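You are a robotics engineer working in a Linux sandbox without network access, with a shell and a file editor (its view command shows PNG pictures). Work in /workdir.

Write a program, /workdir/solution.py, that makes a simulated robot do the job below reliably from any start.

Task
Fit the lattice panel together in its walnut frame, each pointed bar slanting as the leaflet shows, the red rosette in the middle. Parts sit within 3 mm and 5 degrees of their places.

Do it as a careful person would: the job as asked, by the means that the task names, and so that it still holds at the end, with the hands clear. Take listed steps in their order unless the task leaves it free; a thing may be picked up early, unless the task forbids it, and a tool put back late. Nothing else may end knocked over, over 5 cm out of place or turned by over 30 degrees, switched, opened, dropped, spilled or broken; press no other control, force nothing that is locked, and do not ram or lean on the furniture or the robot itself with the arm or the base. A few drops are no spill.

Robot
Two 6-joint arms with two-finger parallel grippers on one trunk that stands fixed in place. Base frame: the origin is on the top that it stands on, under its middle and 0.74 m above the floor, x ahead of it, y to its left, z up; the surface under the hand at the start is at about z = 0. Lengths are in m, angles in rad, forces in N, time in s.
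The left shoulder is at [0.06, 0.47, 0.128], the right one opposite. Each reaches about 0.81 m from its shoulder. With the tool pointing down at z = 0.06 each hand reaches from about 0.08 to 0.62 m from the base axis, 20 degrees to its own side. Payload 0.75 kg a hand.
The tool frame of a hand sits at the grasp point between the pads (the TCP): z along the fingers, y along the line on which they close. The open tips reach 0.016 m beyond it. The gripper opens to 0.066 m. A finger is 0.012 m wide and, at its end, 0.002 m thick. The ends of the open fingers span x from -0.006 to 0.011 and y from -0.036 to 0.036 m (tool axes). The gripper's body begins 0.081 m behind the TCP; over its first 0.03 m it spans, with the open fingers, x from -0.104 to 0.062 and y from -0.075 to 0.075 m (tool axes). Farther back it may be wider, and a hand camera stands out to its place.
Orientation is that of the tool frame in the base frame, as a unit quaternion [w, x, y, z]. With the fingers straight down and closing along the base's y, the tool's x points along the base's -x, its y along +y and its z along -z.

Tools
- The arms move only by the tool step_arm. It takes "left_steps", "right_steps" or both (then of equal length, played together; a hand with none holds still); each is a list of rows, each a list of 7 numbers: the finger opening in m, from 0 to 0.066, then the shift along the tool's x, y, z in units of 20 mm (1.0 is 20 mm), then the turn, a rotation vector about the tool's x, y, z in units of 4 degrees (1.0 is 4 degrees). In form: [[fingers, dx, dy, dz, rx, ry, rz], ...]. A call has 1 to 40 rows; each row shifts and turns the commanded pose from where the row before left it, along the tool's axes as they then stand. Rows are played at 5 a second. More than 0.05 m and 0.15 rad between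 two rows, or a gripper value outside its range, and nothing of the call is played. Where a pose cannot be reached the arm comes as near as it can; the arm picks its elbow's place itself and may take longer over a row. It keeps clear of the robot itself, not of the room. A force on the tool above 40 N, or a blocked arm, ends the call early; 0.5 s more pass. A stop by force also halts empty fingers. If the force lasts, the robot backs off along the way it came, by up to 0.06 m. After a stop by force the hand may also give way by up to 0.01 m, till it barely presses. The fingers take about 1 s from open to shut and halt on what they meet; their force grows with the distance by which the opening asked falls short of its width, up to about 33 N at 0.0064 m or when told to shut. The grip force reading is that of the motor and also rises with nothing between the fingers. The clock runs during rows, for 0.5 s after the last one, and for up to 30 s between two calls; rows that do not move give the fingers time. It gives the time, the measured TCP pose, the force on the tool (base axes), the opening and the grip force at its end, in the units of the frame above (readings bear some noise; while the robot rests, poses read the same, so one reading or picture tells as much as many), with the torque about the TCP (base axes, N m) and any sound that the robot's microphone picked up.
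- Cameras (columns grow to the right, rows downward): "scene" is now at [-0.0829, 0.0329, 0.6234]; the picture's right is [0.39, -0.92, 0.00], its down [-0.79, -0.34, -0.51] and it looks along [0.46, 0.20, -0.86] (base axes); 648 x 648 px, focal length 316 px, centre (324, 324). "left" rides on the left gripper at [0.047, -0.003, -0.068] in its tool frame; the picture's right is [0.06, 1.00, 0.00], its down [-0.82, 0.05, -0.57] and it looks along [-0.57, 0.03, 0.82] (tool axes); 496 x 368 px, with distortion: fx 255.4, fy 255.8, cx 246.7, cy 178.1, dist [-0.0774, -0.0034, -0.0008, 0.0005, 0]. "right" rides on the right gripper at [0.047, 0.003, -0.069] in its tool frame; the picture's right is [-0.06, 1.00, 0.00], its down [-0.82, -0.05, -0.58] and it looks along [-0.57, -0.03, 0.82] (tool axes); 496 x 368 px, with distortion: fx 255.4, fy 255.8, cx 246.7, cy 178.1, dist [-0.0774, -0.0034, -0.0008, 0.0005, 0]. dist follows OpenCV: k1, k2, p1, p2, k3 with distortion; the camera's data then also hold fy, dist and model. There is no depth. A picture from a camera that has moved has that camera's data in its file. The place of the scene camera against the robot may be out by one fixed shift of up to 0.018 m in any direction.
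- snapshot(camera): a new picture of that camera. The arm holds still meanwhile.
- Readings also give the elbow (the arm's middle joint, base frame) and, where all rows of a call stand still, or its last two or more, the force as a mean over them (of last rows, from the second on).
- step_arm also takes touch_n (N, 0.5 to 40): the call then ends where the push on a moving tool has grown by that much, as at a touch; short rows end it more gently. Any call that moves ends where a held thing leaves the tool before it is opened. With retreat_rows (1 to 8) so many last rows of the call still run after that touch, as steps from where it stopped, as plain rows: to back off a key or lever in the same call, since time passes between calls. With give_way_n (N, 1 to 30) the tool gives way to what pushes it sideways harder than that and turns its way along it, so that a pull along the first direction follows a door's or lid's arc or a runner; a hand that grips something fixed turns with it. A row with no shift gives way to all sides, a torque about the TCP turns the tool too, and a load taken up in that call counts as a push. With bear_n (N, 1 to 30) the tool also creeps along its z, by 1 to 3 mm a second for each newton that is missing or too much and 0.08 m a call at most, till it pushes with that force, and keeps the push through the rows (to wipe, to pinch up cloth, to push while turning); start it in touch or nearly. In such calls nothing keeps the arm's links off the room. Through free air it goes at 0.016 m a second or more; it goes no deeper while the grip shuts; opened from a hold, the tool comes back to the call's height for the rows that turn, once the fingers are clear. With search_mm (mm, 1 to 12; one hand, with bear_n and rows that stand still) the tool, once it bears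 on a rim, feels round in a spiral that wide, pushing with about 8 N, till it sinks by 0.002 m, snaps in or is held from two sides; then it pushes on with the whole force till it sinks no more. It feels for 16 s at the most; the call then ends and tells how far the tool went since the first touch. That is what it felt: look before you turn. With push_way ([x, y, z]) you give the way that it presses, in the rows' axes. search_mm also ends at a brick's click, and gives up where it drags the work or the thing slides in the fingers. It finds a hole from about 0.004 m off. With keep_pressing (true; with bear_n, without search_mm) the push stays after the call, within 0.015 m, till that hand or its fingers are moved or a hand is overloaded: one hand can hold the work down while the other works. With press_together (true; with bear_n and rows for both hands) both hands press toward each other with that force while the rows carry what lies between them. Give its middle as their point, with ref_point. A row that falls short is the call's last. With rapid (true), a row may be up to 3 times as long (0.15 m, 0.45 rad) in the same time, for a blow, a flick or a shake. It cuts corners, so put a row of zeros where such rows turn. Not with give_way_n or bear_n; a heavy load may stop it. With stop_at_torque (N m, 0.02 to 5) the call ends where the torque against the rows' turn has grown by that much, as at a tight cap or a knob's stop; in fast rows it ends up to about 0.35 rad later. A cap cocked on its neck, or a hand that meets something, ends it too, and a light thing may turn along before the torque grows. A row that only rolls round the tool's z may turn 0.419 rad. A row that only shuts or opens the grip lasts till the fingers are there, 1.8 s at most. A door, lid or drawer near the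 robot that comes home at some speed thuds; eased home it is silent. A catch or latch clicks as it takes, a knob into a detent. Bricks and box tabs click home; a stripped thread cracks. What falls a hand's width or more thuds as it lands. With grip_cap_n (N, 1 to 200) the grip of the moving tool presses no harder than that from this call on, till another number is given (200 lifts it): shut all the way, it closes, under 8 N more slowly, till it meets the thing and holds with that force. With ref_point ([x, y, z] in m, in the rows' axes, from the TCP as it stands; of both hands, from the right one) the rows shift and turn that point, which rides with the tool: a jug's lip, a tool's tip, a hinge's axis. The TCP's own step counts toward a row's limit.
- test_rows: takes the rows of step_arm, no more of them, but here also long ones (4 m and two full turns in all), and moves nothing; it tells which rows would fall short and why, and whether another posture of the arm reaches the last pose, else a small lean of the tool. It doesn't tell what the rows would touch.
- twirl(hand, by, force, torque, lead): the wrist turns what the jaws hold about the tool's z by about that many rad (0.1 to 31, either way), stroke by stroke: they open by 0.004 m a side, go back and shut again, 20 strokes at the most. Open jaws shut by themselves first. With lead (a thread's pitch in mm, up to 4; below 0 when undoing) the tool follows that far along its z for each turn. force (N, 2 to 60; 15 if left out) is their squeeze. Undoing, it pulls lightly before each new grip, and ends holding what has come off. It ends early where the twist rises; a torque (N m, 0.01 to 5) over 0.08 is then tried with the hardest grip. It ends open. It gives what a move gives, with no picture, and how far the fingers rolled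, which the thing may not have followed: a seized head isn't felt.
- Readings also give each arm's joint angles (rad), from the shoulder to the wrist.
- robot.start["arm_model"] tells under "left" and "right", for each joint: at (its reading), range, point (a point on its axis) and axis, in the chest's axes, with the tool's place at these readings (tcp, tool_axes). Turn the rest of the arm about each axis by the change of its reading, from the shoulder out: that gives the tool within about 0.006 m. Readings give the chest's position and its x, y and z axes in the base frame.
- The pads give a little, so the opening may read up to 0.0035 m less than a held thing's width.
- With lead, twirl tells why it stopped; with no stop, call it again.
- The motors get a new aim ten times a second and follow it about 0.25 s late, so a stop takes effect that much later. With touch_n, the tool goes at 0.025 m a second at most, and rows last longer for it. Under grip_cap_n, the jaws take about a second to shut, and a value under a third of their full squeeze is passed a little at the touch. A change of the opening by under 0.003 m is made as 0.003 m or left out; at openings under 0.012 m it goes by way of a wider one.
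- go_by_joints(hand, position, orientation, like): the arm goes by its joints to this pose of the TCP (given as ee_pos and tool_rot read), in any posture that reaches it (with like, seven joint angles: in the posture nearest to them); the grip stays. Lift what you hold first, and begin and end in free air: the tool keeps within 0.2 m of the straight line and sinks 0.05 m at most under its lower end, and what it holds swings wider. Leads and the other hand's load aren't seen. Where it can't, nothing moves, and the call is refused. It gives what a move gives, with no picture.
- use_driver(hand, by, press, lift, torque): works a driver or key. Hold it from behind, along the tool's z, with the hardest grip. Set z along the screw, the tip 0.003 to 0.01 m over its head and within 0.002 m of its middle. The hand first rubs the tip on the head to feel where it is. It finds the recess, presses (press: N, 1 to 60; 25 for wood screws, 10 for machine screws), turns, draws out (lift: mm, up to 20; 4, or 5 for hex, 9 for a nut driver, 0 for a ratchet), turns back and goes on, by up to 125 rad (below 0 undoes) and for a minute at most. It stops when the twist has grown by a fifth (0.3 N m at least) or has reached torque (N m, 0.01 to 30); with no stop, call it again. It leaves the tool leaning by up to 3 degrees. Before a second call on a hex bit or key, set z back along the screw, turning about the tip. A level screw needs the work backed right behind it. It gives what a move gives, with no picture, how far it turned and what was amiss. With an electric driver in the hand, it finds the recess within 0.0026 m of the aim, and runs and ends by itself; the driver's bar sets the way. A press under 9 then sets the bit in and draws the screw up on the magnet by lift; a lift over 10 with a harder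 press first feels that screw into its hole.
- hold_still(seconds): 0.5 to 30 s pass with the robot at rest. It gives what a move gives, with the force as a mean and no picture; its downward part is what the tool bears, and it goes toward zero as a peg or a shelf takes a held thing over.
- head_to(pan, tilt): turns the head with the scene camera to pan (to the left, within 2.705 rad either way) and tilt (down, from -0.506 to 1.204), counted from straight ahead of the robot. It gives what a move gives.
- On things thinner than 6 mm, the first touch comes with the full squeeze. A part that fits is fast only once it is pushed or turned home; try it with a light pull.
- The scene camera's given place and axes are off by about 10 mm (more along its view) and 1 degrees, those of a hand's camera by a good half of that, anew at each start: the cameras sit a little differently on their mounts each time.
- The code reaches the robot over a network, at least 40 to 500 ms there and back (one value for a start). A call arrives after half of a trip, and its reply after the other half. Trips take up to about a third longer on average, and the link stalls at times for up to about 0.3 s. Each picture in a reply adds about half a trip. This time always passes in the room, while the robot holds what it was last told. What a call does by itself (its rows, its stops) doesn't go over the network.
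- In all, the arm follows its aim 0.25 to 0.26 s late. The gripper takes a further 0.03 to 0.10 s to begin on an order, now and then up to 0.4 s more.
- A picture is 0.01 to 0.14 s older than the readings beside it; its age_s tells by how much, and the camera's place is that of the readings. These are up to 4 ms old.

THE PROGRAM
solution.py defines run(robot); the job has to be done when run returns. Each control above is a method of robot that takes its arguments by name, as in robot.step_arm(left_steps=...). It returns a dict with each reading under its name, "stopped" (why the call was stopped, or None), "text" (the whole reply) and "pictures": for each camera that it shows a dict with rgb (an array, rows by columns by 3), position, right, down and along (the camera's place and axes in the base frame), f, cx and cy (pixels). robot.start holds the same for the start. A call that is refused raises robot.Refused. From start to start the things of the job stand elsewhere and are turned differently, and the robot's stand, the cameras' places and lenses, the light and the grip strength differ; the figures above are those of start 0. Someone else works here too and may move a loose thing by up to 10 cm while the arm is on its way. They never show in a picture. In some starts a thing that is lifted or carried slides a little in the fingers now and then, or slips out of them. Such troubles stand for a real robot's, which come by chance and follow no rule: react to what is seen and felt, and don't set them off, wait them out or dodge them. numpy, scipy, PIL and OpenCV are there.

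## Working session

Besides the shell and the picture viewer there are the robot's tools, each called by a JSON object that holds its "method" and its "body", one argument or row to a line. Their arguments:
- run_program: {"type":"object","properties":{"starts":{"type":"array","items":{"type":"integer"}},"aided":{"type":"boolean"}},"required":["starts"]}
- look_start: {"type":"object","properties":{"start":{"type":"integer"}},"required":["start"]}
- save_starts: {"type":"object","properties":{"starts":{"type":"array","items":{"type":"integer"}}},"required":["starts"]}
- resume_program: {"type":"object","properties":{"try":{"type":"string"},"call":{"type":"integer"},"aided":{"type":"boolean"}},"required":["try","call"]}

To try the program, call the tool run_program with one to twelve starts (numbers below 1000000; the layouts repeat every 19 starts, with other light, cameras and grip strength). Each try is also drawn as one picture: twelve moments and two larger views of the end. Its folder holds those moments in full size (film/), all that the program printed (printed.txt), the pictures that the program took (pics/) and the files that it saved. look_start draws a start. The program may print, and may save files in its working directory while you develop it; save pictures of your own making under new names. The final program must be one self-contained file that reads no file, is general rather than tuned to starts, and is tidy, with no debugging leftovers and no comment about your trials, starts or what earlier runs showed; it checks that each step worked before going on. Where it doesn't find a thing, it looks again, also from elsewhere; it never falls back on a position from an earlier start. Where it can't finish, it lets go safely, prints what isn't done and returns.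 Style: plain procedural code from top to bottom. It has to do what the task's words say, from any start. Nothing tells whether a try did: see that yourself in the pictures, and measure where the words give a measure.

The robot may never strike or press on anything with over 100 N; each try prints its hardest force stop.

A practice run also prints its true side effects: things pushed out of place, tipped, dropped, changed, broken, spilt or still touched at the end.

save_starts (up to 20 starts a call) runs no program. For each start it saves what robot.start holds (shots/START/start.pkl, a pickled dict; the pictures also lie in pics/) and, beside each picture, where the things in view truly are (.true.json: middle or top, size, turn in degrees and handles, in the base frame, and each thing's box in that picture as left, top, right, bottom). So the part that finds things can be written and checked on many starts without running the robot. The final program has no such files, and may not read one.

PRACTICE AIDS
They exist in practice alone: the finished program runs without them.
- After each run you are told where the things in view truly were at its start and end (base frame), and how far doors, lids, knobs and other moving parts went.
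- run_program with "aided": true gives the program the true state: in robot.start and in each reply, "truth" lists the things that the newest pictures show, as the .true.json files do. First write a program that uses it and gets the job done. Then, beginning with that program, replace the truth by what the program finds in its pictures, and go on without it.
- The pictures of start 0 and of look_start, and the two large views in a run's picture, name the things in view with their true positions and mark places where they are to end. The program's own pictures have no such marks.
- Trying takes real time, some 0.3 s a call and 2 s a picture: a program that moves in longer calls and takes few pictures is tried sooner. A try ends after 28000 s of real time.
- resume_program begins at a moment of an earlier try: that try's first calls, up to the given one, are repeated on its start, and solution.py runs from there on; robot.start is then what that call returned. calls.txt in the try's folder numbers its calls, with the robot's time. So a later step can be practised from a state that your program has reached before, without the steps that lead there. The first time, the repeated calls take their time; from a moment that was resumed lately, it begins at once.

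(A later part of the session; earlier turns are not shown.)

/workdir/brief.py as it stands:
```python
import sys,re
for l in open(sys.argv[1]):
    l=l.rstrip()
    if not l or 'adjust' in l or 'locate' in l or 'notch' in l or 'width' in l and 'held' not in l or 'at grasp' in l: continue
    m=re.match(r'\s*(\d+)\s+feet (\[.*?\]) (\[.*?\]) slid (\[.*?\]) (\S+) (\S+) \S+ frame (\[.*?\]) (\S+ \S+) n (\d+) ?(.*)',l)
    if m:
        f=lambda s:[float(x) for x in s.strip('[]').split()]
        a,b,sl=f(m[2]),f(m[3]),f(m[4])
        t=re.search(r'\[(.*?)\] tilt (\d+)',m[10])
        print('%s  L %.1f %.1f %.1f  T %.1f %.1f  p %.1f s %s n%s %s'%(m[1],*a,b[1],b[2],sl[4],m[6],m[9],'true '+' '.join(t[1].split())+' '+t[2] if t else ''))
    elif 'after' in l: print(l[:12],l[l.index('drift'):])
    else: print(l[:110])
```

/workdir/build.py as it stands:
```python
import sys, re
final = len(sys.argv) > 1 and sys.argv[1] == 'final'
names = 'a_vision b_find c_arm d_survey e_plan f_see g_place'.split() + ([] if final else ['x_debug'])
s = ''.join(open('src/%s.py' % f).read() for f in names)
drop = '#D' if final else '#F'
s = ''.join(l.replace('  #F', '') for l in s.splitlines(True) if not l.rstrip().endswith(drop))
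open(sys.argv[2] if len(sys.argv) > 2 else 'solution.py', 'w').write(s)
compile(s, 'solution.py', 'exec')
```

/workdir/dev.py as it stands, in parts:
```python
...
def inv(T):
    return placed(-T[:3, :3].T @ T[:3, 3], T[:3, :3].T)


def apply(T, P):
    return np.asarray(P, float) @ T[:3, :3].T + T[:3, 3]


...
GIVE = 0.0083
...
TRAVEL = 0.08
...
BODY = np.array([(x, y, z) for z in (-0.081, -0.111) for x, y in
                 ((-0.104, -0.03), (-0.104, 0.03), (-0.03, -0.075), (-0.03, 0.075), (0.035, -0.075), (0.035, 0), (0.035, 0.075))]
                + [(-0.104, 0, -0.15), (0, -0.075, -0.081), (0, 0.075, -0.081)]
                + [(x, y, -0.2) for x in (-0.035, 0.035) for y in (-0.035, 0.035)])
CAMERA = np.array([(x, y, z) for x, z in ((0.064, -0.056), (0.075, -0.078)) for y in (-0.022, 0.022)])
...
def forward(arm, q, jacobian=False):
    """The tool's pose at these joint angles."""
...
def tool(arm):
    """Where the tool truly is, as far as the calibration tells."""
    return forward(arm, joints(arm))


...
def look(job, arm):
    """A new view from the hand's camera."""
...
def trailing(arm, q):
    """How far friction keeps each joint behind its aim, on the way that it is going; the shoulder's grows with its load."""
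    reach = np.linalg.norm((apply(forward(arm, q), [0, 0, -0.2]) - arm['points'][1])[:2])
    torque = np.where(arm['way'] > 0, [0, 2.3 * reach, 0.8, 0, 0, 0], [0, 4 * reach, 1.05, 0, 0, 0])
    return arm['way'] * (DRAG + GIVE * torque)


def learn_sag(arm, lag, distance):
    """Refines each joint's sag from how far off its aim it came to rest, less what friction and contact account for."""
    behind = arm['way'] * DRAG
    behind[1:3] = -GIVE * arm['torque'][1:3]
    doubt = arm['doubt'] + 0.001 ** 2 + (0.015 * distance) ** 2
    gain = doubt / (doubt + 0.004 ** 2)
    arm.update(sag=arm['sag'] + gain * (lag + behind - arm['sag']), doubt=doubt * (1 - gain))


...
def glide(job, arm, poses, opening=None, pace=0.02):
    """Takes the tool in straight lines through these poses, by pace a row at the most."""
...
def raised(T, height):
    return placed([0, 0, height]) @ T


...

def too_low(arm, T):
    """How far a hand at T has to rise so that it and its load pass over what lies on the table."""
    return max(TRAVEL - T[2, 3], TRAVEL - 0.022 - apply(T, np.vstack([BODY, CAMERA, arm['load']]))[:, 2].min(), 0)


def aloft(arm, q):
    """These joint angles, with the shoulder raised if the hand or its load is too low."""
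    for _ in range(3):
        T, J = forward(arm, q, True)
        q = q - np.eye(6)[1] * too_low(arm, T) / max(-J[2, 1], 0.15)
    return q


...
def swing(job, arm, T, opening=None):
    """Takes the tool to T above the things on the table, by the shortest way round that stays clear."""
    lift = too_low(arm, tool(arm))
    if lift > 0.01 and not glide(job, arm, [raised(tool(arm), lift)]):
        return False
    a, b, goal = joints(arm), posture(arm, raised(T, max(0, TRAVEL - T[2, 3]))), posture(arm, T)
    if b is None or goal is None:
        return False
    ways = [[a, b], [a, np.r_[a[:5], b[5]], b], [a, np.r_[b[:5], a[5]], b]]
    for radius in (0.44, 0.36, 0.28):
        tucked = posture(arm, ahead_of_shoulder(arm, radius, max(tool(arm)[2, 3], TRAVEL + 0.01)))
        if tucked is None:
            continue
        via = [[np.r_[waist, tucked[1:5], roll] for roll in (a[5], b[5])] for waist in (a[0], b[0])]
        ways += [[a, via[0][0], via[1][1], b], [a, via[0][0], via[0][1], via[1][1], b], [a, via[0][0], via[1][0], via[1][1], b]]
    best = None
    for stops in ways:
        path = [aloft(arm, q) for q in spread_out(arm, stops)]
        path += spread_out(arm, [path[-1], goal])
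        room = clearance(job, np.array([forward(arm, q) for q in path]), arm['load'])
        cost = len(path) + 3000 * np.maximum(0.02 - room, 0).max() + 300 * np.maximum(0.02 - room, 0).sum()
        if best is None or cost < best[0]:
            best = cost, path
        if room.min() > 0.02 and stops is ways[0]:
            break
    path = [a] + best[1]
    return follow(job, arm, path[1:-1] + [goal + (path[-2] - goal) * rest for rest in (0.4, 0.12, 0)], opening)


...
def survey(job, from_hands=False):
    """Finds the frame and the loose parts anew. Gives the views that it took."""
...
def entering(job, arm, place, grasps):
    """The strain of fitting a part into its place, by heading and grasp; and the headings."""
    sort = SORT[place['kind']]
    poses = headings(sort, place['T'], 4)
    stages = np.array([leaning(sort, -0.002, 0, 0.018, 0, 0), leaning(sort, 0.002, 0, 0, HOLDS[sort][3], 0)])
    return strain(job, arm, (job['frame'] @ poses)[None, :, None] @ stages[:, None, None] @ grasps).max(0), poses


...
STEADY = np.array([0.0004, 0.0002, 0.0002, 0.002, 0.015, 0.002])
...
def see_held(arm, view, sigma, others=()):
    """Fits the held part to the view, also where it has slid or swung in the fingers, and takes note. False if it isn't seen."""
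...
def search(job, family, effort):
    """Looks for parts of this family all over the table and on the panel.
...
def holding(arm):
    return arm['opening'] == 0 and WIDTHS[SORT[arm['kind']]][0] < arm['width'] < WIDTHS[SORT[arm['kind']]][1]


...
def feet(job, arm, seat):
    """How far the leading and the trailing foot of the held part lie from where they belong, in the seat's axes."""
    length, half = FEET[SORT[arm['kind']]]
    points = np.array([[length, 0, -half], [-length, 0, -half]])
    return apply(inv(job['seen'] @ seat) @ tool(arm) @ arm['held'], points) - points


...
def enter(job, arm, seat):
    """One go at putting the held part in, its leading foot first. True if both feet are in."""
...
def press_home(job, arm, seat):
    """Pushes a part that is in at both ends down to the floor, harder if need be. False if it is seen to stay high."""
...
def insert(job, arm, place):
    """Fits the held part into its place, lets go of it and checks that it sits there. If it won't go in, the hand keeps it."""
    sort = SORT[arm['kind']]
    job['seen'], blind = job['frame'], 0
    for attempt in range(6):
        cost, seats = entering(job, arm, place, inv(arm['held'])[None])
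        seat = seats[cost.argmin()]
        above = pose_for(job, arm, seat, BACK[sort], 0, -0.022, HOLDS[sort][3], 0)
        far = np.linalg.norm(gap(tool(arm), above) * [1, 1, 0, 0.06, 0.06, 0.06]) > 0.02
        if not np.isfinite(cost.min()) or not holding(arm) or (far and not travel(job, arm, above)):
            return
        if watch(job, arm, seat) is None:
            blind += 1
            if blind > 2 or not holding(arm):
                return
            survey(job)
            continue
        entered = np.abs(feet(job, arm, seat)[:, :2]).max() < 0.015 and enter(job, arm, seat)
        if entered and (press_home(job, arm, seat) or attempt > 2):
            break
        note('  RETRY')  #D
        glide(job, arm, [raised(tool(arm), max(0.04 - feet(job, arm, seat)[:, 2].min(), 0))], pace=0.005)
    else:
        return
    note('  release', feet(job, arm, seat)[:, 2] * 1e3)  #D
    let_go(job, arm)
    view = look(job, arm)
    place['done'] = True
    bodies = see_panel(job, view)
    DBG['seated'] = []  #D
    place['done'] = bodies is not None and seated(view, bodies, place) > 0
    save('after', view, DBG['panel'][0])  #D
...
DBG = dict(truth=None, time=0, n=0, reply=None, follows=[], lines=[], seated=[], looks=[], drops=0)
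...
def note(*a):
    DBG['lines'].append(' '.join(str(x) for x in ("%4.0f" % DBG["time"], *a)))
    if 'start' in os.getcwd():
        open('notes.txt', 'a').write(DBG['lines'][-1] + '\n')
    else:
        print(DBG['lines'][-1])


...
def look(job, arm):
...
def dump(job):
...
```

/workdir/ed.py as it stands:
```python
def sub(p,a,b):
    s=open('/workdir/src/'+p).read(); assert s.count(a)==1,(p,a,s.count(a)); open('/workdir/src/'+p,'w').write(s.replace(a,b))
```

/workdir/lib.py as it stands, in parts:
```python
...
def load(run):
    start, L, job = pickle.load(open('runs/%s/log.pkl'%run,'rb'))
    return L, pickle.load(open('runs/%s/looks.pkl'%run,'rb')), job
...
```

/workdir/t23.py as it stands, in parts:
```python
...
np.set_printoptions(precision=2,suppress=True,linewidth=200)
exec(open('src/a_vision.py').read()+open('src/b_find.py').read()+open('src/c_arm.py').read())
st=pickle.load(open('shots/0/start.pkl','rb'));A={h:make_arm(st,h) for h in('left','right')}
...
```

View /workdir/v/m419.jpg

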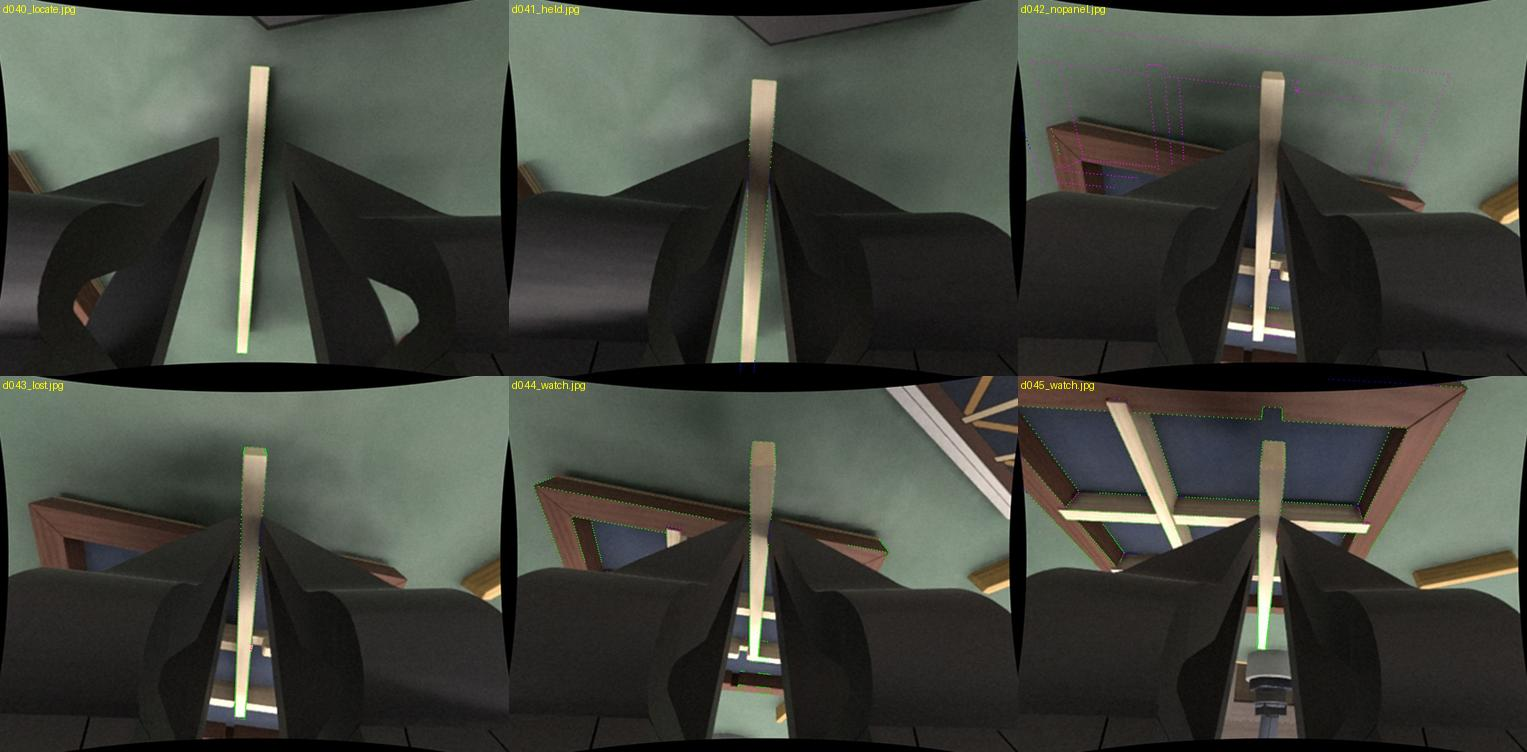

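```bash
cd /workdir; cat > t57.py <<'E'
import re,glob,numpy as np
out=[]
for f in sorted(glob.glob('runs/01[5-9]_*/notes.txt')+glob.glob('runs/02*/notes.txt')):
    L=open(f).read().split('\n'); kind=None
    for i,l in enumerate(L[:-1]):
        m=re.match(r' *\d+ move (\w+)',l)
        if m: kind=m.group(1)
        if re.match(r' *\d+ held slid',l):
            for l2 in L[i+1:i+4]:
                m=re.search(r'slid \[([^\]]*)\]',l2)
                if m:
                    v=np.array(m.group(1).split(),float); out.append((kind,f,l2[:5],v)); break
                if 'DROP' in l2 or ' move ' in l2: break
for fam in (('strip','upper','lower'),('bar',),('rosette',)):
    o=[x for x in out if x[0] in fam]; o.sort(key=lambda x:-abs(x[3][4])-abs(x[3][2])/2)
    print(fam,len(o))
    for x in o[:12]: print('  ',x[1][5:17],x[2],x[3])
E
python3 t57.py; python3 brief.py runs/025_start427/notes.txt | sed -n '1,16p;290,420p' | cut -c1-100
```

```text
('strip', 'upper', 'lower') 289
   023_start407 1300  [  2.8  -0.1 -18.8  -0.1 -16.   -0.1]
   025_start419  287  [  3.6  -0.3 -21.8   0.  -10.6   0.2]
   025_start419  234  [ 0.3  0.1 -5.3  0.  -4.4 -0.1]
   025_start428  289  [ 0.1  0.4 -5.5  0.1 -3.6 -0.4]
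   024_start422  294  [ 0.3 -0.1 -3.1 -0.  -3.6 -0. ]
   025_start428  118  [ 0.1 -0.1 -3.7 -0.  -3.   0.1]
   017_start205 1291  [ 0.2  0.3 -3.3 -0.  -2.7 -0.2]
   023_start404  294  [ 0.2 -0.6 -2.7 -0.  -2.8  0.4]
   024_start407  330  [ 0.1  0.1 -3.   0.  -2.5 -0.1]
   017_start205  829  [ 0.   0.3 -2.9 -0.  -2.4 -0.2]
   023_start404  101  [ 0.1 -0.2 -2.8  0.  -2.4  0.1]
   024_start419  233  [-0.1  0.1 -2.6 -0.  -2.1 -0.1]
('bar',) 510
   017_start207 1093  [ 0.  -0.1 -1.  -0.2 12.3 -0.3]
   024_start416  649  [-0.1  0.1 -0.4 -0.   5.9  0.1]
   023_start407  638  [ 0.5  0.  -1.  -0.   3.2 -0.1]
   016_start107  352  [ 0.9  0.1 -0.6 -0.1  3.4 -0.2]
   024_start417  550  [ 0.3 -0.1  1.3 -0.1 -2.3 -0.1]
   023_start334  659  [ 1.1  0.2  2.1  0.  -1.8  0.1]
   025_start419  447  [1.6 0.1 0.4 0.  2.4 0.1]
   025_start427  683  [ 2.5 -0.1  1.4 -0.   1.9 -0.2]
   023_start334  369  [ 0.5  0.2  1.6  0.  -1.6 -0.3]
   016_start102  521  [ 0.6  0.   1.1  0.  -1.8  0.2]
   022_start208 1103  [ 0.9  0.2  1.3 -0.2 -1.7 -0.1]
   024_start406  592  [-1.  -0.2 -3.9  0.   0.3 -0.1]
('rosette',) 65
   025_start432  487  [ 0.5 -0.  -3.4  0.1 -2.  -0. ]
   016_start102  283  [ 0.4  0.  -2.8  0.1 -1.5 -0. ]
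   025_start419  385  [ 0.9 -0.  -2.7 -0.1 -1.1 -0. ]
   023_start410  288  [ 0.3  0.   0.2 -0.2  1.8 -0. ]
   024_start419  347  [ 0.2 -0.  -3.4  0.  -0.1  0. ]
   023_start408  360  [-0.5  0.   0.1 -0.  -1.7  0. ]
   024_start406  308  [ 0.3 -0.1  0.2  0.1  1.6  0. ]
   017_start202  397  [ 0.3  0.  -0.   0.   1.7  0. ]
   023_start334  286  [ 0.4  0.1  0.5 -0.3  1.3 -0. ]
   023_start404  347  [ 0.4 -0.2  0.4  0.   1.3  0. ]
   022_start400  323  [ 0.4 -0.1  0.3  0.2  1.3  0. ]
   021_start210  391  [ 0.3 -0.   0.2 -0.   1.3  0. ]
  83 shifts [array([-0.2,  0. ,  0.4,  0.2,  0.1,  0. ]), array([-0.5,  0.6,  1.4,  0.2,  0.2,  0.1]
  83 slants [ 2.5  2.9 -2.8 -3.  -0.2 -2.8 -2.8  2.8  2.6]
  83 stock ['strip', 'strip', 'strip', 'strip', 'bar', 'bar', 'bar', 'bar', 'bar', 'bar', 'bar', 'ba
  83 move strip [311.5 213.5   9. ] -> [32.  0.] left pitch 0 cost 0.5 direct 0.5
  97 move strip [425.5 168.5   9. ] -> [32.  0.] left pitch 0 cost 0.0 direct 0.0
 109 held slid [-0.8 -0.2 -1.2 -0.2  0.2  0.1] 0.92 0.92 51 width 6.9
115  L -1.8 1.1 36.9  T 2.2 45.2  p -0.5 s 0.99 n5 true -1. 2. 41.7 3
 115   hover
116  L -1.4 -0.2 21.4  T 0.4 32.3  p 0.2 s 0.99 n6 true -1. 0. 26.7 4
 116   lead
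122  L -0.4 -0.1 7.4  T -0.0 23.9  p 0.3 s 0.99 n7 true 1. 0. 15.7 5
 122   home
124  L -0.1 -0.2 8.0  T -0.2 20.8  p 0.0 s 0.99 n8 true 1. -1. 13.7 4
 124   trail
132  L -1.5 -0.1 2.7  T 0.4 15.6  p 1.4 s 0.99 n9 true 0. 1. 7.7 4
 132   home
 834   hover
836  L -3.1 3.7 25.4  T 4.0 34.1  p -0.2 s 0.88 n190 true -1.5 3.1 28.7 8
837  L -4.1 2.8 23.6  T 2.7 32.7  p -0.1 s 0.85 n191 true -2.4 1. 26.7 8
838  L -4.1 2.2 23.8  T 2.1 32.9  p -0.1 s 0.86 n192 true -2.4 1. 27.7 8
840  L -4.6 2.0 24.2  T 2.2 33.5  p -0.1 s 0.85 n193 true -2.4 1. 27.7 9
 840   lead
843  L -2.2 0.8 8.7  T 0.5 18.4  p 0.1 s 0.85 n194 true -0.4 0.1 12.7 8
 843   home
844  L -0.4 -0.3 9.5  T -0.1 21.2  p -0.1 s 0.79 n195 true 1.6 -0.9 14.7 10
 844   trail
853  L -0.4 0.2 1.2  T 0.7 8.5  p 0.7 s 0.84 n196 true -1.2 0.7 3.7 6
 853   down
855  L 0.2 1.3 1.7  T 1.0 2.0  p 0.2 s 0.91 n197 true 1.2 1.3 0.7 1
 855   back [16.4 15.1]
858  L 0.4 -0.1 2.8  T -0.2 2.3  p -0.5 s 0.85 n198 true 1. -0.1 1.7 1
860  L 0.1 0.0 1.4  T 0.5 0.7  p -0.3 s 0.81 n199 true 0.4 0.7 -0.3 1
 860   release [1.4 0.7]
 864   after drift [12.8 11.3]
 864 move bar [407. -99.   9.] -> [64. 64.] right pitch 0 cost 0.6 direct 0.6
 874 held slid [ 0.4 -0.8  3.8 -0.6  0.7 -0.6] 0.87 0.87 25 width 6.9
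878  L -4.9 2.5 39.1  T 1.3 47.7  p 0.4 s 0.91 n204 true -3.6 1.8 43.7 6
 878   hover
879  L -2.2 1.0 23.4  T 0.9 33.3  p 0.2 s 0.93 n205 true -0.8 1.5 28.7 6
 879   lead
882  L -1.7 2.3 11.4  T 3.1 20.3  p -0.2 s 0.94 n206 true -1.3 3.7 16.7 5
 882   home
884  L 0.3 2.4 13.6  T 2.7 23.6  p -0.1 s 0.92 n207 true 1.5 3.3 19.7 5
 884   trail
892  L -1.2 3.3 11.5  T 3.5 16.5  p -1.1 s 0.89 n208 true -1.9 4.5 14.7 2
 892   ease
900  L 0.6 6.9 16.7  T 6.9 15.2  p -1.3 s 0.85 n209 true -0.1 7.1 16.7 3
 900   RETRY
902  L -0.5 12.0 49.4  T 12.1 48.1  p -0.2 s 0.84 n210 true -1. 11.5 49.7 4
 902   hover
904  L -3.3 2.7 28.2  T 2.5 37.5  p -0.1 s 0.84 n211 true -2.8 2.5 33.7 6
905  L -3.5 2.5 28.6  T 2.4 37.9  p -0.0 s 0.83 n212 true -2.8 2.5 33.7 6
907  L -3.3 1.7 23.8  T 1.6 33.1  p 0.1 s 0.82 n213 true -2.2 1.7 29.7 6
908  L -3.2 1.0 27.1  T 0.8 36.3  p -0.0 s 0.81 n214 true -2.2 1.7 32.7 6
 908   lead
911  L -2.8 1.8 10.3  T 2.2 19.4  p -0.0 s 0.83 n215 true -1.4 2.3 15.7 6
 911   home
913  L -1.3 0.5 11.0  T 0.4 21.3  p -0.0 s 0.84 n216 true -0.2 0.7 16.7 7
 913   trail
921  L -3.6 2.5 5.6  T 2.5 14.2  p 1.4 s 0.81 n217 true -2. 3.1 10.7 8
 921   ease
930  L -4.3 3.8 7.4  T 4.0 16.1  p 6.1 s 0.98 n218 true -3.4 3.2 12.7 6
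 930   home
933  L -0.3 4.0 16.1  T 3.4 28.7  p 0.3 s 0.90 n219 true 1.5 3.3 22.7 9
 933   RETRY
942  L -2.5 -1.7 41.7  T -1.7 50.0  p 0.1 s 0.94 n220 true -0.6 -1.3 46.7 5
 942   hover
943  L -1.9 -1.0 24.2  T -1.0 33.7  p 0.0 s 0.96 n221 true 0.2 -0.7 29.7 6
 943   lead
946  L -2.6 0.2 10.0  T -0.1 19.6  p 0.0 s 0.94 n222 true -1. 0.9 14.7 6
 946   home
948  L -0.4 -0.5 10.6  T -0.3 21.4  p 0.0 s 0.88 n223 true 1.8 0.5 16.7 7
 948   trail
956  L -0.6 -0.5 3.6  T -0.1 9.3  p -0.3 s 0.89 n224 true 1. -0.1 6.7 4
 956   down
958  L 0.6 -0.0 3.6  T -0.1 3.6  p -0.1 s 0.88 n225 true 1.8 0.5 3.7 1
 958   back [15.1 12.5]
961  L -0.2 -0.1 4.6  T 0.6 5.2  p 0.2 s 0.90 n226 true -1.2 0.7 6.7 1
963  L -0.6 0.0 -0.5  T -0.2 -0.6  p 0.2 s 0.91 n227 true -1.2 0.7 1.7 2
 963   release [-0.5 -0.6]
 967   after drift [9.7 5.6]
 967 move bar [ 119. -243.    9.] -> [-64.   0.] right pitch -12 cost 0.9 direct 0.9
 977 held slid [-1.2 -0.6  1.9  0.   0.4 -0.3] 0.90 0.90 25 width 6.9
981  L -6.4 5.1 38.0  T 3.9 47.9  p 0.0 s 0.95 n232 true -4.8 4. 42.7 7
 981   hover
982  L -2.3 -1.3 24.5  T -0.9 34.4  p 0.6 s 0.94 n233 true -0.6 -1.6 29.7 7
 982   lead
985  L -2.3 -0.5 8.9  T -0.2 18.2  p -0.1 s 0.95 n234 true -0.4 -0.2 13.7 6
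 985   home
987  L -1.3 -0.4 8.6  T -0.2 20.7  p -0.0 s 0.95 n235 true 1. -0.3 14.7 8
 987   trail
995  L -0.8 -0.4 1.6  T -0.6 7.8  p -0.1 s 0.97 n236 true 0.1 -1. 4.7 4
 995   down
998  L 0.5 -0.0 3.7  T -0.4 3.5  p -0.0 s 0.99 n237 true 0.9 -0.3 3.7 1
1000  L -0.4 0.1 -0.8  T -0.0 0.8  p 1.4 s 0.98 n238 true 0.9 -0.3 -0.3 0
1000   release [-0.8  0.8]
1004   after drift [8.8 7.5]
1004 move bar [ 494. -276.    9.] -> [-64.  64.] right pitch -23 cost 6.7 direct 6.7
1017 held slid [ 0.2 -0.6  0.8  0.   0.1 -0.3] 0.99 0.99 28 width 6.9
1022  L -6.3 1.1 38.2  T -0.3 47.1  p -0.1 s 0.87 n243 true -4.8 -0.8 42.7 7
1022   hover
1024  L -4.8 0.2 25.6  T 0.5 35.0  p 0.0 s 0.87 n244 true -3.4 -1. 30.7 8
1026  L -3.0 0.7 24.0  T 1.1 33.5  p 0.1 s 0.89 n245 true -1.8 0.3 28.7 7
1026   lead
1029  L -2.1 -0.5 7.0  T -0.4 16.1  p -0.1 s 0.89 n246 true -0.6 -1.3 11.7 7
1029   home
1031  L -1.1 1.1 7.9  T 1.9 20.1  p 0.0 s 0.93 n247 true 1.8 0.5 13.7 10
1031   trail
1039  L -1.2 0.3 2.3  T 0.4 9.0  p -0.1 s 0.90 n248 true 1. -0.1 5.7 5
1039   down
1042  L -0.8 0.9 3.5  T 0.2 3.9  p -0.1 s 0.91 n249 true -0.4 0.1 3.7 1
1043  L -0.9 0.7 0.6  T 0.2 1.0  p -0.0 s 0.91 n250 true -1. 0.9 0.7 1
1043   release [0.6 1. ]
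1048   after drift [10.4 10.3]
1052 inspect 0.90/35/-1.8 0.93/46/-1.3 0.93/17/-5.9 0.84/24/-1.7 0.91/46/-1.1 . 0.95/16/-2.1 0.98/18
1058 inspect 0.90/32/-2.0 0.91/42/-1.6 0.93/22/-1.7 0.96/31/-3.5 0.96/36/-1.6 0.98/13/-1.8 0.97/18/-
1062 inspect 0.96/44/-1.4 0.90/31/-1.9 0.91/24/-1.7 0.95/31/-1.6 0.94/36/-2.0 0.83/7/-2.2 0.92/11/-0
1062 done [1, 1, 1, 1, 1, 1, 1, 1, 1, 1, 1, 1, 1]
```

```bash
cd /workdir; cat > t58.py <<'E'
import pickle,numpy as np,sys
np.set_printoptions(precision=1,suppress=True,linewidth=250)
run,t0,t1,hand=sys.argv[1],float(sys.argv[2]),float(sys.argv[3]),sys.argv[4]
F=pickle.load(open(run+'/follows.pkl','rb'))
for f in F:
    if t0<f['time']<t1 and f['hand']==hand:
        print('%5.0f %-18s'%(f['time'],'<'.join(f['caller'][1:])[:18]),'move',(f['path'][-1]-f['first'])*1e3,'miss',(f['end']-f['path'][-1])*1e3,'way',f['way'].astype(int),'sag',f['sag']*1e3,'tq',f['torque'][:3])
E
python3 t58.py runs/025_start427 828 945 right
```

```text
  829 swing<travel       move [  0.  -61.2 -51.    0.  112.2  -0. ] miss [-0.8 -3.  11.7 -0.8 -9.4  0.2] way [-1 -1 -1 -1  1  1] sag [ 16.4   7.    6.8   6.  -15.8  12.2] tq [0.  1.3 0.9]
  834 travel<insert      move [ 1017.6   147.5  -158.2   134.2    -5.1 -1405.6] miss [ -3.5  15.3 -14.6 -22.1   7.9   0.6] way [ 1  1  1  1 -1 -1] sag [ 13.1  22.8  -5.3 -14.8  -8.4  12.8] tq [-0.1 -1.  -1. ]
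  836 feel<lead_in       move [ -9.1   8.1  50.7  57.2 -70.9 -42.9] miss [-0.7  0.1 -6.5 -4.8  3.4  4.1] way [-1  1  1  1 -1 -1] sag [ 12.7  22.   -9.  -17.4  -6.6  15. ] tq [ 0.2 -0.6 -0.8]
  837 feel<lead_in       move [ -2.9  -6.5  14.6  11.3  -3.8 -14. ] miss [ 1.   1.4 -1.8 -1.1 -3.3  1.6] way [-1 -1  1  1 -1 -1] sag [ 13.1  24.5  -9.8 -17.8  -7.9  15.6] tq [ 0.   0.8 -0.7]
  838 feel<lead_in       move [-2.7 -8.2 10.2  3.4  0.2 -3.4] miss [-0.1  2.  -1.8 -0.6 -1.8  0.4] way [-1 -1  1  1 -1 -1] sag [ 13.1  25.  -11.3 -18.   -8.4  15.7] tq [-0.1  1.5 -0.4]
  840 feel<lead_in       move [-3.9 -6.3  8.5  5.2 -0.2 -4.7] miss [ 0.9  0.8 -0.8  1.1 -1.   2.6] way [-1 -1  1  1 -1 -1] sag [ 13.3  24.4 -12.6 -17.7  -8.7  16.4] tq [ 0.4  1.8 -0.3]
  843 feel<lead_in       move [ -2.6  22.5  28.1   6.3 -48.4 -15.9] miss [-2.8 -3.4  3.7 -1.4  1.3 -4.8] way [-1  1  1  1 -1 -1] sag [ 12.6  23.7 -11.4 -18.1  -8.3  15.1] tq [ 0.4 -0.9 -0.9]
  844 feel<trail_in      move [-25.9  -6.3   7.7  38.5   3.5 -45.9] miss [ 1.2 -4.9  5.4  1.3  0.4  1.2] way [-1 -1  1  1  1 -1] sag [ 12.9  21.9  -9.9 -17.7  -8.2  15.4] tq [ 0.1  1.6 -0.8]
  853 feel<trail_in      move [ 40.8  26.5  -6.6 -84.8 -14.6  87.1] miss [-6.   2.3 -1.7  4.7  3.5 -4.9] way [ 1  1  1  1 -1  1] sag [ 11.   23.7 -10.8 -16.2  -7.1  13.9] tq [-0.4 -1.2 -0.7]
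  855 push_down<enter    move [  52.5   16.   -21.9 -113.8   23.   114.6] miss [-3.4  3.1 -2.9  2.2  5.3 -2.2] way [ 1  1 -1 -1  1  1] sag [  9.7  25.  -11.9 -15.4  -5.1  13. ] tq [-0.1 -0.9  1. ]
  858 bring_back<press_h move [ 15.8 -28.   43.2   0.6 -15.6  15.1] miss [-7.   0.4 -3.9 -3.6 -2.7  1. ] way [ 1 -1  1 -1 -1  1] sag [  7.4  24.6 -12.6 -16.6  -5.9  13.4] tq [-0.7  1.7 -1. ]
  860 push_down<press_ho move [ -2.6   5.9   7.9   6.  -17.5  -5.3] miss [-0.  -8.4  2.8 -1.   6.   5.6] way [-1  1  1  1 -1 -1] sag [  7.4  26.4  -9.6 -16.9  -4.2  14.9] tq [ 0.1 -2.6 -1.7]
  863 let_go<insert      move [ -1.1 -29.6 -17.   -1.1  46.6   0.7] miss [ 0.9 -5.4  4.2  2.  -3.1 -2.7] way [-1 -1 -1  1  1 -1] sag [  7.7  24.9  -8.3 -16.3  -5.1  14.2] tq [0.1 1.5 1. ]
  864 let_go<insert      move [  0.  -61.  -49.5  -2.1 110.5   4.1] miss [ -1.2  -7.3  11.4   2.6 -12.   -4.1] way [-1 -1 -1 -1  1  1] sag [  7.2  23.5  -4.1 -15.4  -9.4  12.7] tq [-0.   1.1  1. ]
  867 travel<approach    move [-426.9  434.3 -711.   -33.1  285.5 -729.8] miss [ 5.3 -4.4 -3.2  5.3  5.2  2.4] way [-1  1 -1 -1  1 -1] sag [ 12.1  19.   -6.4 -10.4  -4.5  15. ] tq [ 0.1 -1.1  1. ]
  869 approach<fetch     move [ -3.4  25.3  77.2  -4.5 -99.1  48.3] miss [ 0.7  1.7 -5.8  2.4  7.7 -2.4] way [-1  1  1 -1 -1  1] sag [12.5 17.5 -9.7 -9.1 -0.3 13.7] tq [ 0.  -0.6 -0.8]
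  871 fetch<bring        move [ -3.5  30.3  53.8  -0.4 -87.4   1.7] miss [ 0.4  6.2 -8.7  2.4  7.7 -4.4] way [-1  1  1 -1 -1  1] sag [ 12.7  21.2 -13.1  -8.1   3.   11.8] tq [ 0.2 -1.5 -0.9]
  874 fetch<bring        move [ -0.4 -38.  -50.2   1.8  91.5  -1.9] miss [-0.7  0.8 -0.5 -0.2 -1.2  2.9] way [-1 -1 -1  1  1 -1] sag [ 12.4  21.  -13.8  -8.2   2.5  13. ] tq [0.1 2.2 1.2]
  875 swing<travel       move [ -0.  -31.7 -55.    0.   86.7  -0. ] miss [-3.3  2.3  0.1  2.2 -4.9 -3.6] way [-1 -1 -1  1  1 -1] sag [ 11.2  21.3 -13.4  -7.4   0.6  11.6] tq [-0.4  2.2  0.9]
  878 travel<insert      move [ 295.9  124.  -181.2  103.5   24.7  544. ] miss [  3.   10.5 -14.3  -8.   10.4 -10. ] way [ 1  1  1  1 -1 -1] sag [ 13.3  28.3 -24.6 -13.1   8.2   4.3] tq [-0.  -1.1 -0.7]
  879 feel<lead_in       move [ -6.1  -4.4  58.6  10.2 -60.7   1.2] miss [-4.  -3.5  7.2  3.  -4.1 -3.9] way [-1 -1  1  1 -1 -1] sag [ 11.4  28.2 -21.2 -11.7   6.3   2.5] tq [-0.4  1.8 -0.8]
  882 feel<lead_in       move [  5.1   8.   35.1  -7.1 -47.4   3.8] miss [ -3.6   1.4 -11.2  -0.9  11.5   6.4] way [ 1  1  1 -1 -1  1] sag [ 10.1  33.6 -22.2 -12.   10.4   4.8] tq [ 0.  -2.9 -1.8]
  884 feel<trail_in      move [-10.5 -14.   26.4  15.7 -11.5 -26.3] miss [ 0.4 -6.6  3.2  0.8 -4.6  3.7] way [-1 -1  1  1 -1 -1] sag [ 10.2  31.5 -22.  -11.8   9.    5.9] tq [ 0.   2.1 -0.5]
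  892 feel<trail_in      move [ 20.5  22.4   2.3 -47.5  -8.8  26.9] miss [ -1.6 -14.2  -5.6   3.4   8.2  -0.7] way [ 1  1  1 -1 -1  1] sag [  9.8  40.8 -16.9 -10.8  11.4   5.7] tq [-0.3 -6.8 -3.6]
  900 feel<ease_in       move [ 21.9  16.5  -2.5 -64.    8.5  35.2] miss [ -3.1 -12.6 -12.5  -0.8   0.7  -1.6] way [ 1  1  1 -1 -1 -1] sag [  8.8  42.8 -19.3 -11.1  11.6   5.3] tq [-0.7 -3.6 -1.3]
  902 insert<bring       move [  0.  -20.8 -45.7  -0.1  66.5   0.3] miss [ -1.2 -10.6  -6.5   0.2  -5.   -2.2] way [ 1 -1 -1 -1  1 -1] sag [  8.5  38.  -22.1 -11.   10.    4.6] tq [0.4 2.7 1.3]
  904 feel<lead_in       move [-48.7 -16.6 103.9 150.3 -63.7 -83.2] miss [ -1.  -12.1   8.9  -1.5  -9.3   0.7] way [-1 -1  1  1 -1 -1] sag [  8.   31.5 -19.  -11.7   5.4   4.9] tq [ 0.6  2.3 -0.5]
  905 feel<lead_in       move [-0.5  1.1 12.1  2.6 -3.9  0.9] miss [-0.6 -9.4  2.2 -1.3 -2.2 -0.7] way [-1 -1  1  1 -1 -1] sag [  7.8  31.5 -20.7 -12.2   4.6   4.7] tq [0.2 1.  0. ]
  907 feel<lead_in       move [-0.7  2.3 11.3  1.5 -3.7 -1.5] miss [-0.  -2.7  3.9 -1.1 -3.4 -0.6] way [-1  1  1  1 -1 -1] sag [  7.8  30.4 -21.4 -12.5   3.6   4.5] tq [-0.4 -1.1 -0.1]
  908 feel<lead_in       move [-0.3 -6.2 10.8  0.8 -3.3 -1. ] miss [-1.4 -1.  -8.4  0.8 16.  -1.8] way [-1 -1  1  1 -1 -1] sag [  7.4  33.1 -26.8 -12.3   7.8   4. ] tq [0.4 0.8 0.7]
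  911 feel<lead_in       move [ -0.4  10.   43.8   3.7 -58.   -6.9] miss [-0.6 -3.1  0.5 -4.2  1.9  7.3] way [-1  1  1  1 -1 -1] sag [  7.2  32.3 -26.3 -13.5   8.4   6.1] tq [ 0.4 -1.3 -1. ]
  913 feel<trail_in      move [-15.3  -9.3  16.7  22.7  -2.  -28.2] miss [ 5.1 -6.4  9.4 -5.  -6.7  4.1] way [-1 -1  1  1 -1 -1] sag [  8.6  31.  -25.1 -14.8   6.6   7.3] tq [ 0.7  1.9 -0.2]
  921 feel<trail_in      move [ 19.   21.1  -5.6 -53.6  -7.4  33.5] miss [  1.3 -11.1   3.4   5.   -0.    1.5] way [ 1  1  1 -1 -1  1] sag [  9.   34.7 -20.5 -13.5   6.6   7.7] tq [-0.6 -4.2 -2.4]
  930 feel<ease_in       move [  36.1   17.4  -13.1 -113.7   17.5   66.3] miss [  3.9  -6.8 -15.6   3.5   8.2   3.6] way [ 1  1  1 -1 -1 -1] sag [ 10.3  42.3 -20.5 -12.2   9.5   8.9] tq [ 0.  -4.6 -2.7]
  933 feel<trail_in      move [-26.1 -20.4  27.3  47.7  -1.8 -42.3] miss [  0.  -17.5   7.7  -2.  -11.6  -3.3] way [-1 -1  1  1 -1 -1] sag [ 10.3  35.9 -19.5 -12.9   5.7   7.8] tq [ 0.1  2.4 -0.2]
  935 insert<bring       move [  0.  -19.9 -44.7  -0.9  64.5   3.7] miss [-1.9 -5.4 -0.   2.7 -2.5  1.7] way [-1 -1 -1  1  1  1] sag [  9.7  32.5 -19.9 -12.    4.9   8.4] tq [-0.2  2.8  1.2]
  942 travel<insert      move [  11.2   33.4  -46.5  -66.2   82.2 3164.7] miss [-1.  -1.1 -1.5  1.9 -1.9 -3.7] way [ 1  1  1 -1 -1  1] sag [  9.3  32.6 -19.8 -11.3   4.2   7. ] tq [-0.1 -1.4 -1. ]
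  943 feel<lead_in       move [  4.7  13.5  33.3 -12.9 -37.9   8.2] miss [ -0.5   6.9 -14.4   2.1   8.3   0.3] way [ 1  1  1 -1 -1  1] sag [  9.2  34.3 -25.8 -10.7   6.8   7.1] tq [-0.8 -1.1 -0.2]
```

```bash
cd /workdir; cat > t59.py <<'E'
import re,glob,collections,sys
H=collections.defaultdict(collections.Counter); worst=[]
for f in sorted(glob.glob(sys.argv[1]+'/notes.txt')):
    kind=None; n=0; tried=False
    for l in open(f).read().split('\n')+['0 move end']:
        m=re.match(r' *\d+ move (\w+)',l)
        if m:
            if tried:
                H[kind][(n,ok)]+=1
                if n>1: worst.append((f[5:17],head[:90],n,ok))
            kind={'upper':'strip','lower':'strip'}.get(m.group(1),m.group(1)); n=0; tried=ok=False; head=l
        tried|='hover' in l; n+='RETRY' in l; ok|='release' in l if tried else False
        if not tried: ok=False
for k in H: print(k,sorted(H[k].items()))
for w in worst: print(w)
E
sed -i 's/kind=None; n=0; tried=False/kind=None; n=0; tried=ok=False/' t59.py; python3 t59.py 'runs/02[2345]_*'
cat > t60.py <<'E'
# replay of the sag filter
import pickle,numpy as np,glob,sys
exec(open('dev.py').read())
D=[]
for r in sorted(glob.glob('runs/02[345]_*')):
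    try: F=pickle.load(open(r+'/follows.pkl','rb')); looks=pickle.load(open(r+'/looks.pkl','rb'))
    except Exception: continue
    for hand in ('left','right'):
        arm=[d for d in looks if d['arm']['hand']==hand][-1]['arm']; sag=np.zeros(6); rows=[]
        for f in F:
            if f['hand']!=hand: continue
            q=f['path'][-1]; arm['way']=f['way']; tr=trailing(arm,q); T,J=forward(arm,q,True)
            rows.append(dict(lag=f['end']-q+sag-tr,tr=tr,way=f['way'],torque=f['torque'],dist=np.linalg.norm((f['end']-f['first'])[:5]),J=J[:3],who='<'.join(f['caller'][1:]),low=T[2,3],t=f['time'],run=r))
            sag=f['sag']
        D.append(rows)
pickle.dump(D,open('sagdata.pkl','wb'))
print(sum(map(len,D)))
E
python3 t60.py
```

```text
strip [((0, True), 183), ((1, True), 6), ((2, True), 1)]
rosette [((0, True), 47), ((1, True), 1)]
bar [((0, True), 364), ((1, True), 4), ((2, True), 6), ((3, True), 2)]
('022_start211', ' 105 move strip [218.5 153.5   9. ] -> [-32.   0.] left pitch 12 cost 1.2 direct 1.2', 2, True)
('022_start401', ' 700 move bar [ 293. -339.    9.] -> [ 64. -64.] right pitch 12 cost 0.9 direct 0.9', 2, True)
('023_start337', ' 440 move bar [ 407. -147.    9.] -> [ 64. -64.] right pitch 23 cost 2.1 direct 2.1', 3, True)
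('023_start407', ' 509 move bar [182. 141.   9.] -> [64. 64.] left pitch 0 cost 0.1 direct 0.1', 3, True)
('025_start426', ' 585 move bar [248. -84.   9.] -> [64.  0.] left pitch 12 cost 2.9 direct 2.9', 2, True)
('025_start427', ' 506 move bar [ 254. -336.    9.] -> [ 0. 64.] right pitch 0 cost 0.0 direct 0.0', 2, True)
('025_start427', ' 665 move bar [ 230. -438.    9.] -> [64.  0.] right pitch 0 cost 0.1 direct 0.1', 2, True)
('025_start427', ' 864 move bar [407. -99.   9.] -> [64. 64.] right pitch 0 cost 0.6 direct 0.6', 2, True)
('025_start433', ' 572 move bar [  89. -132.    9.] -> [ 64. -64.] right pitch 33 cost 7.5 direct 7.5', 2, True)
8887
```

```bash
cd /workdir; cat > t61.py <<'E'
import pickle,numpy as np,itertools
np.set_printoptions(precision=2,suppress=True,linewidth=200)
D=pickle.load(open('sagdata.pkl','rb'))
DRAG = np.array([0.004, 0, 0, 0.0015, 0.001, 0.004])
def run(G=0.0083,R=0.004,Q=0.001,K=0.015,C=0.0,lim=(1.6,2.4,1.2),clip=None):
    out={k:[] for k in ('hover','after retry','let_go','fetch','home','lead')}
    for rows in D:
        sag=np.zeros(6); doubt=1e-3; since=9
        for r in rows:
            miss=r['lag']-sag+r['tr']; d=r['J']@miss; who=r['who']
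            since=0 if who=='insert<bring' else since+1
            if since<=2: out['after retry'].append(d)
            elif who=='feel<lead_in' and r['dist']>0 and abs(r['torque'][1])<2.5: out['hover'].append(d)
            elif who.startswith('let_go'): out['let_go'].append(d)
            elif who=='fetch<bring': out['fetch'].append(d)
            elif who=='feel<trail_in' and r['way'][1]<0: out['home'].append(d)
            behind=r['way']*DRAG; behind[1:3]=-G*r['torque'][1:3]
            t=r['torque']; ex=max(-t[1]-lim[0],t[1]-lim[1],0)+max(abs(t[2])-lim[2],0)
            doubt+=Q**2+(K*r['dist'])**2; g=doubt/(doubt+R**2+(C*ex)**2)
            sag=sag+g*(r['lag']+behind-sag); doubt*=1-g
    return '  '.join('%s %d xy %.2f/%.1f z %.2f'%(k,len(v),np.sqrt((np.array(v)[:,:2]**2).sum(1).mean())*1e3,np.percentile(np.linalg.norm(np.array(v)[:,:2],axis=1),99)*1e3,np.sqrt((np.array(v)[:,2]**2).mean())*1e3) for k,v in out.items() if v)
for kw in ({},dict(C=0.004),dict(C=0.01),dict(C=0.03),dict(C=0.01,G=0.007),dict(G=0.007),dict(G=0.006),dict(C=0.01,Q=0.002),dict(C=0.01,Q=0.003),dict(C=0.01,K=0.03)):
    print(kw); print('   ',run(**kw))
E
python3 t61.py
```

```text
{}
    hover 1172 xy 1.46/4.2 z 1.39  after retry 83 xy 1.77/4.1 z 2.96  let_go 966 xy 1.54/4.0 z 1.80  fetch 971 xy 1.45/4.4 z 1.33  home 371 xy 1.78/4.1 z 1.69
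{'C': 0.004}
    hover 1172 xy 1.46/4.2 z 1.39  after retry 83 xy 1.55/4.1 z 1.81  let_go 966 xy 1.30/3.1 z 1.22  fetch 971 xy 1.43/4.3 z 1.28  home 371 xy 1.70/3.9 z 1.13
{'C': 0.01}
    hover 1172 xy 1.46/4.2 z 1.39  after retry 83 xy 1.57/4.3 z 1.72  let_go 966 xy 1.25/3.1 z 1.18  fetch 971 xy 1.42/4.1 z 1.27  home 371 xy 1.69/4.0 z 1.06
{'C': 0.03}
    hover 1172 xy 1.47/4.2 z 1.39  after retry 83 xy 1.59/4.4 z 1.75  let_go 966 xy 1.22/3.1 z 1.19  fetch 971 xy 1.42/4.0 z 1.28  home 371 xy 1.70/4.0 z 1.07
{'C': 0.01, 'G': 0.007}
    hover 1172 xy 1.48/4.2 z 1.51  after retry 83 xy 1.55/4.0 z 1.86  let_go 966 xy 1.25/3.2 z 1.23  fetch 971 xy 1.43/4.3 z 1.40  home 371 xy 1.63/4.0 z 1.23
{'G': 0.007}
    hover 1172 xy 1.48/4.2 z 1.51  after retry 83 xy 1.67/3.9 z 2.65  let_go 966 xy 1.45/3.7 z 1.42  fetch 971 xy 1.45/4.3 z 1.40  home 371 xy 1.68/4.0 z 1.46
{'G': 0.006}
    hover 1172 xy 1.53/4.2 z 1.81  after retry 83 xy 1.62/3.6 z 2.56  let_go 966 xy 1.41/3.5 z 1.29  fetch 971 xy 1.51/4.3 z 1.57  home 371 xy 1.65/4.0 z 1.60
{'C': 0.01, 'Q': 0.002}
    hover 1172 xy 1.44/4.2 z 1.39  after retry 83 xy 1.57/4.4 z 1.74  let_go 966 xy 1.28/3.2 z 1.23  fetch 971 xy 1.43/4.1 z 1.29  home 371 xy 1.67/3.9 z 1.10
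{'C': 0.01, 'Q': 0.003}
    hover 1172 xy 1.43/4.2 z 1.41  after retry 83 xy 1.56/4.4 z 1.77  let_go 966 xy 1.33/3.4 z 1.31  fetch 971 xy 1.44/4.1 z 1.31  home 371 xy 1.66/3.8 z 1.17
{'C': 0.01, 'K': 0.03}
    hover 1172 xy 1.46/4.2 z 1.41  after retry 83 xy 1.59/4.5 z 1.80  let_go 966 xy 1.29/3.1 z 1.28  fetch 971 xy 1.43/4.1 z 1.31  home 371 xy 1.68/4.0 z 1.12
```

```bash
cd /workdir; mkdir -p old/src025; cp src/*.py old/src025/; python3 - <<'E'
from ed import sub
sub('c_arm.py','''def too_low(arm, T):
    """How far a hand at T has to rise so that it and its load pass over what lies on the table."""
    return max(TRAVEL - T[2, 3], TRAVEL - 0.022 - apply(T, np.vstack([BODY, CAMERA, arm['load']]))[:, 2].min(), 0)


def aloft(arm, q):
    """These joint angles, with the shoulder raised if the hand or its load is too low."""
    for _ in range(3):
        T, J = forward(arm, q, True)
        q = q - np.eye(6)[1] * too_low(arm, T) / max(-J[2, 1], 0.15)
    return q
''','''def too_low(arm, T, droop):
    """How far a hand at T has to rise to pass over what lies on the table, even if its load droops by this angle."""
    load = apply(T, arm['load'])[:, 2] - droop * np.linalg.norm(arm['load'], axis=1)
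    lowest = np.r_[load, apply(T, np.vstack([BODY, CAMERA]))[:, 2], T[2, 3] - 0.022].min()
    return max(TRAVEL - 0.022 - lowest, 0)


def aloft(arm, q):
    """These joint angles, with the shoulder raised if the hand or its load is too low."""
    for _ in range(3):
        T, J = forward(arm, q, True)
        q = q - np.eye(6)[1] * too_low(arm, T, 0.25) / max(-J[2, 1], 0.15)
    return q


def lift_clear(job, arm):
    """Lifts the hand straight up until it and its load, which may swing down meanwhile, are clear. False if it was stopped."""
    for _ in range(4):
        lift = too_low(arm, tool(arm), 0)
        if lift < 0.01:
            break
        if not glide(job, arm, [raised(tool(arm), lift)]):
            return False
        if len(arm['load']) and holding(arm):
            see_held(arm, look(job, arm), STEADY)
            note('lifted', DBG['held'][1])  #D
    return True
''')
sub('c_arm.py','''    lift = too_low(arm, tool(arm))
    if lift > 0.01 and not glide(job, arm, [raised(tool(arm), lift)]):
        return False
''','''    if not lift_clear(job, arm):
        return False
''')
sub('c_arm.py','''    """Refines each joint's sag from how far off its aim it came to rest, less what friction and contact account for."""
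    behind = arm['way'] * DRAG
    behind[1:3] = -GIVE * arm['torque'][1:3]
    doubt = arm['doubt'] + 0.001 ** 2 + (0.015 * distance) ** 2
    gain = doubt / (doubt + 0.004 ** 2)
''','''    """Refines each joint's sag from how far off its aim it came to rest, less what friction accounts for.
    A reading counts the less, the harder the hand presses on something."""
    behind = arm['way'] * DRAG
    behind[1:3] = -GIVE * arm['torque'][1:3]
    pressing = np.maximum(np.abs(arm['torque'][1:3] - [0.4, 0]) - [2.0, 1.2], 0).sum()
    doubt = arm['doubt'] + 0.001 ** 2 + (0.015 * distance) ** 2
    gain = doubt / (doubt + 0.004 ** 2 + (0.01 * pressing) ** 2)
''')
sub('g_place.py','''    job['seen'], blind = job['frame'], 0
    for attempt in range(6):
        cost, seats = entering(job, arm, place, inv(arm['held'])[None])
        seat = seats[cost.argmin()]
''','''    job['seen'], blind, failures = job['frame'], 0, np.zeros(4)
    for attempt in range(6):
        cost, seats = entering(job, arm, place, inv(arm['held'])[None])
        way = (cost[:, 0] + 2.5 * failures[:len(seats)]).argmin()
        seat = seats[way]
''')
sub('g_place.py','''            survey(job)
            continue
        entered = np.abs(feet(job, arm, seat)[:, :2]).max() < 0.015 and enter(job, arm, seat)
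        if entered and (press_home(job, arm, seat) or attempt > 2):
            break
        note('  RETRY')  #D
''','''            survey(job)
            see_held(arm, look(job, arm), STEADY)
            continue
        if np.abs(feet(job, arm, seat)[:, :2]).max() < 0.015:
            if enter(job, arm, seat) and (press_home(job, arm, seat) or attempt > 2):
                break
            failures[way] += 1
        note('  RETRY', failures)  #D
''')
E
python3 build.py dbg dev.py; (python3 ksim.py 324 336 0 > ka.out &  python3 ksim.py 336 348 2 > kb.out; wait); cat ka.out kb.out
```

```text
324 324  OK {'rows': 1829, 'SET DOWN': 1}
325 325  OK {'rows': 1890, 'SET DOWN': 1}
326 326  OK {'rows': 1873, 'SET DOWN': 1}
327 327  OK {'rows': 1847, 'SET DOWN': 1}
328 328  OK {'rows': 1728}
329 329  OK {'rows': 1852, 'SET DOWN': 1}
330 330  OK {'rows': 1794}
331 331  OK {'rows': 1939, 'SET DOWN': 1}
332 332  OK {'rows': 1802, 'SET DOWN': 1}
333 333  OK {'rows': 1753}
334 334  OK {'rows': 1840}
335 335  OK {'rows': 1800}
336 2336 pp OK {'rows': 1752}
337 2337 pp OK {'rows': 2002, 'SET DOWN': 2}
338 2338 pp OK {'rows': 2000, 'SET DOWN': 2}
339 2339 pp OK {'rows': 1794, 'SET DOWN': 1}
340 2340 pp OK {'rows': 1929, 'SET DOWN': 2}
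341 2341 pp OK {'rows': 1739}
342 2342 pp OK {'rows': 1922, 'SET DOWN': 2}
343 2343 pp OK {'rows': 1807, 'SET DOWN': 1}
344 2344 pp OK {'rows': 1952, 'SET DOWN': 1}
345 2345 pp OK {'rows': 1770}
346 2346 pp OK {'rows': 1820, 'SET DOWN': 1}
347 2347 pp OK {'rows': 1770}
```

```bash
cd /workdir; python3 build.py
```

```text
(no output)
```

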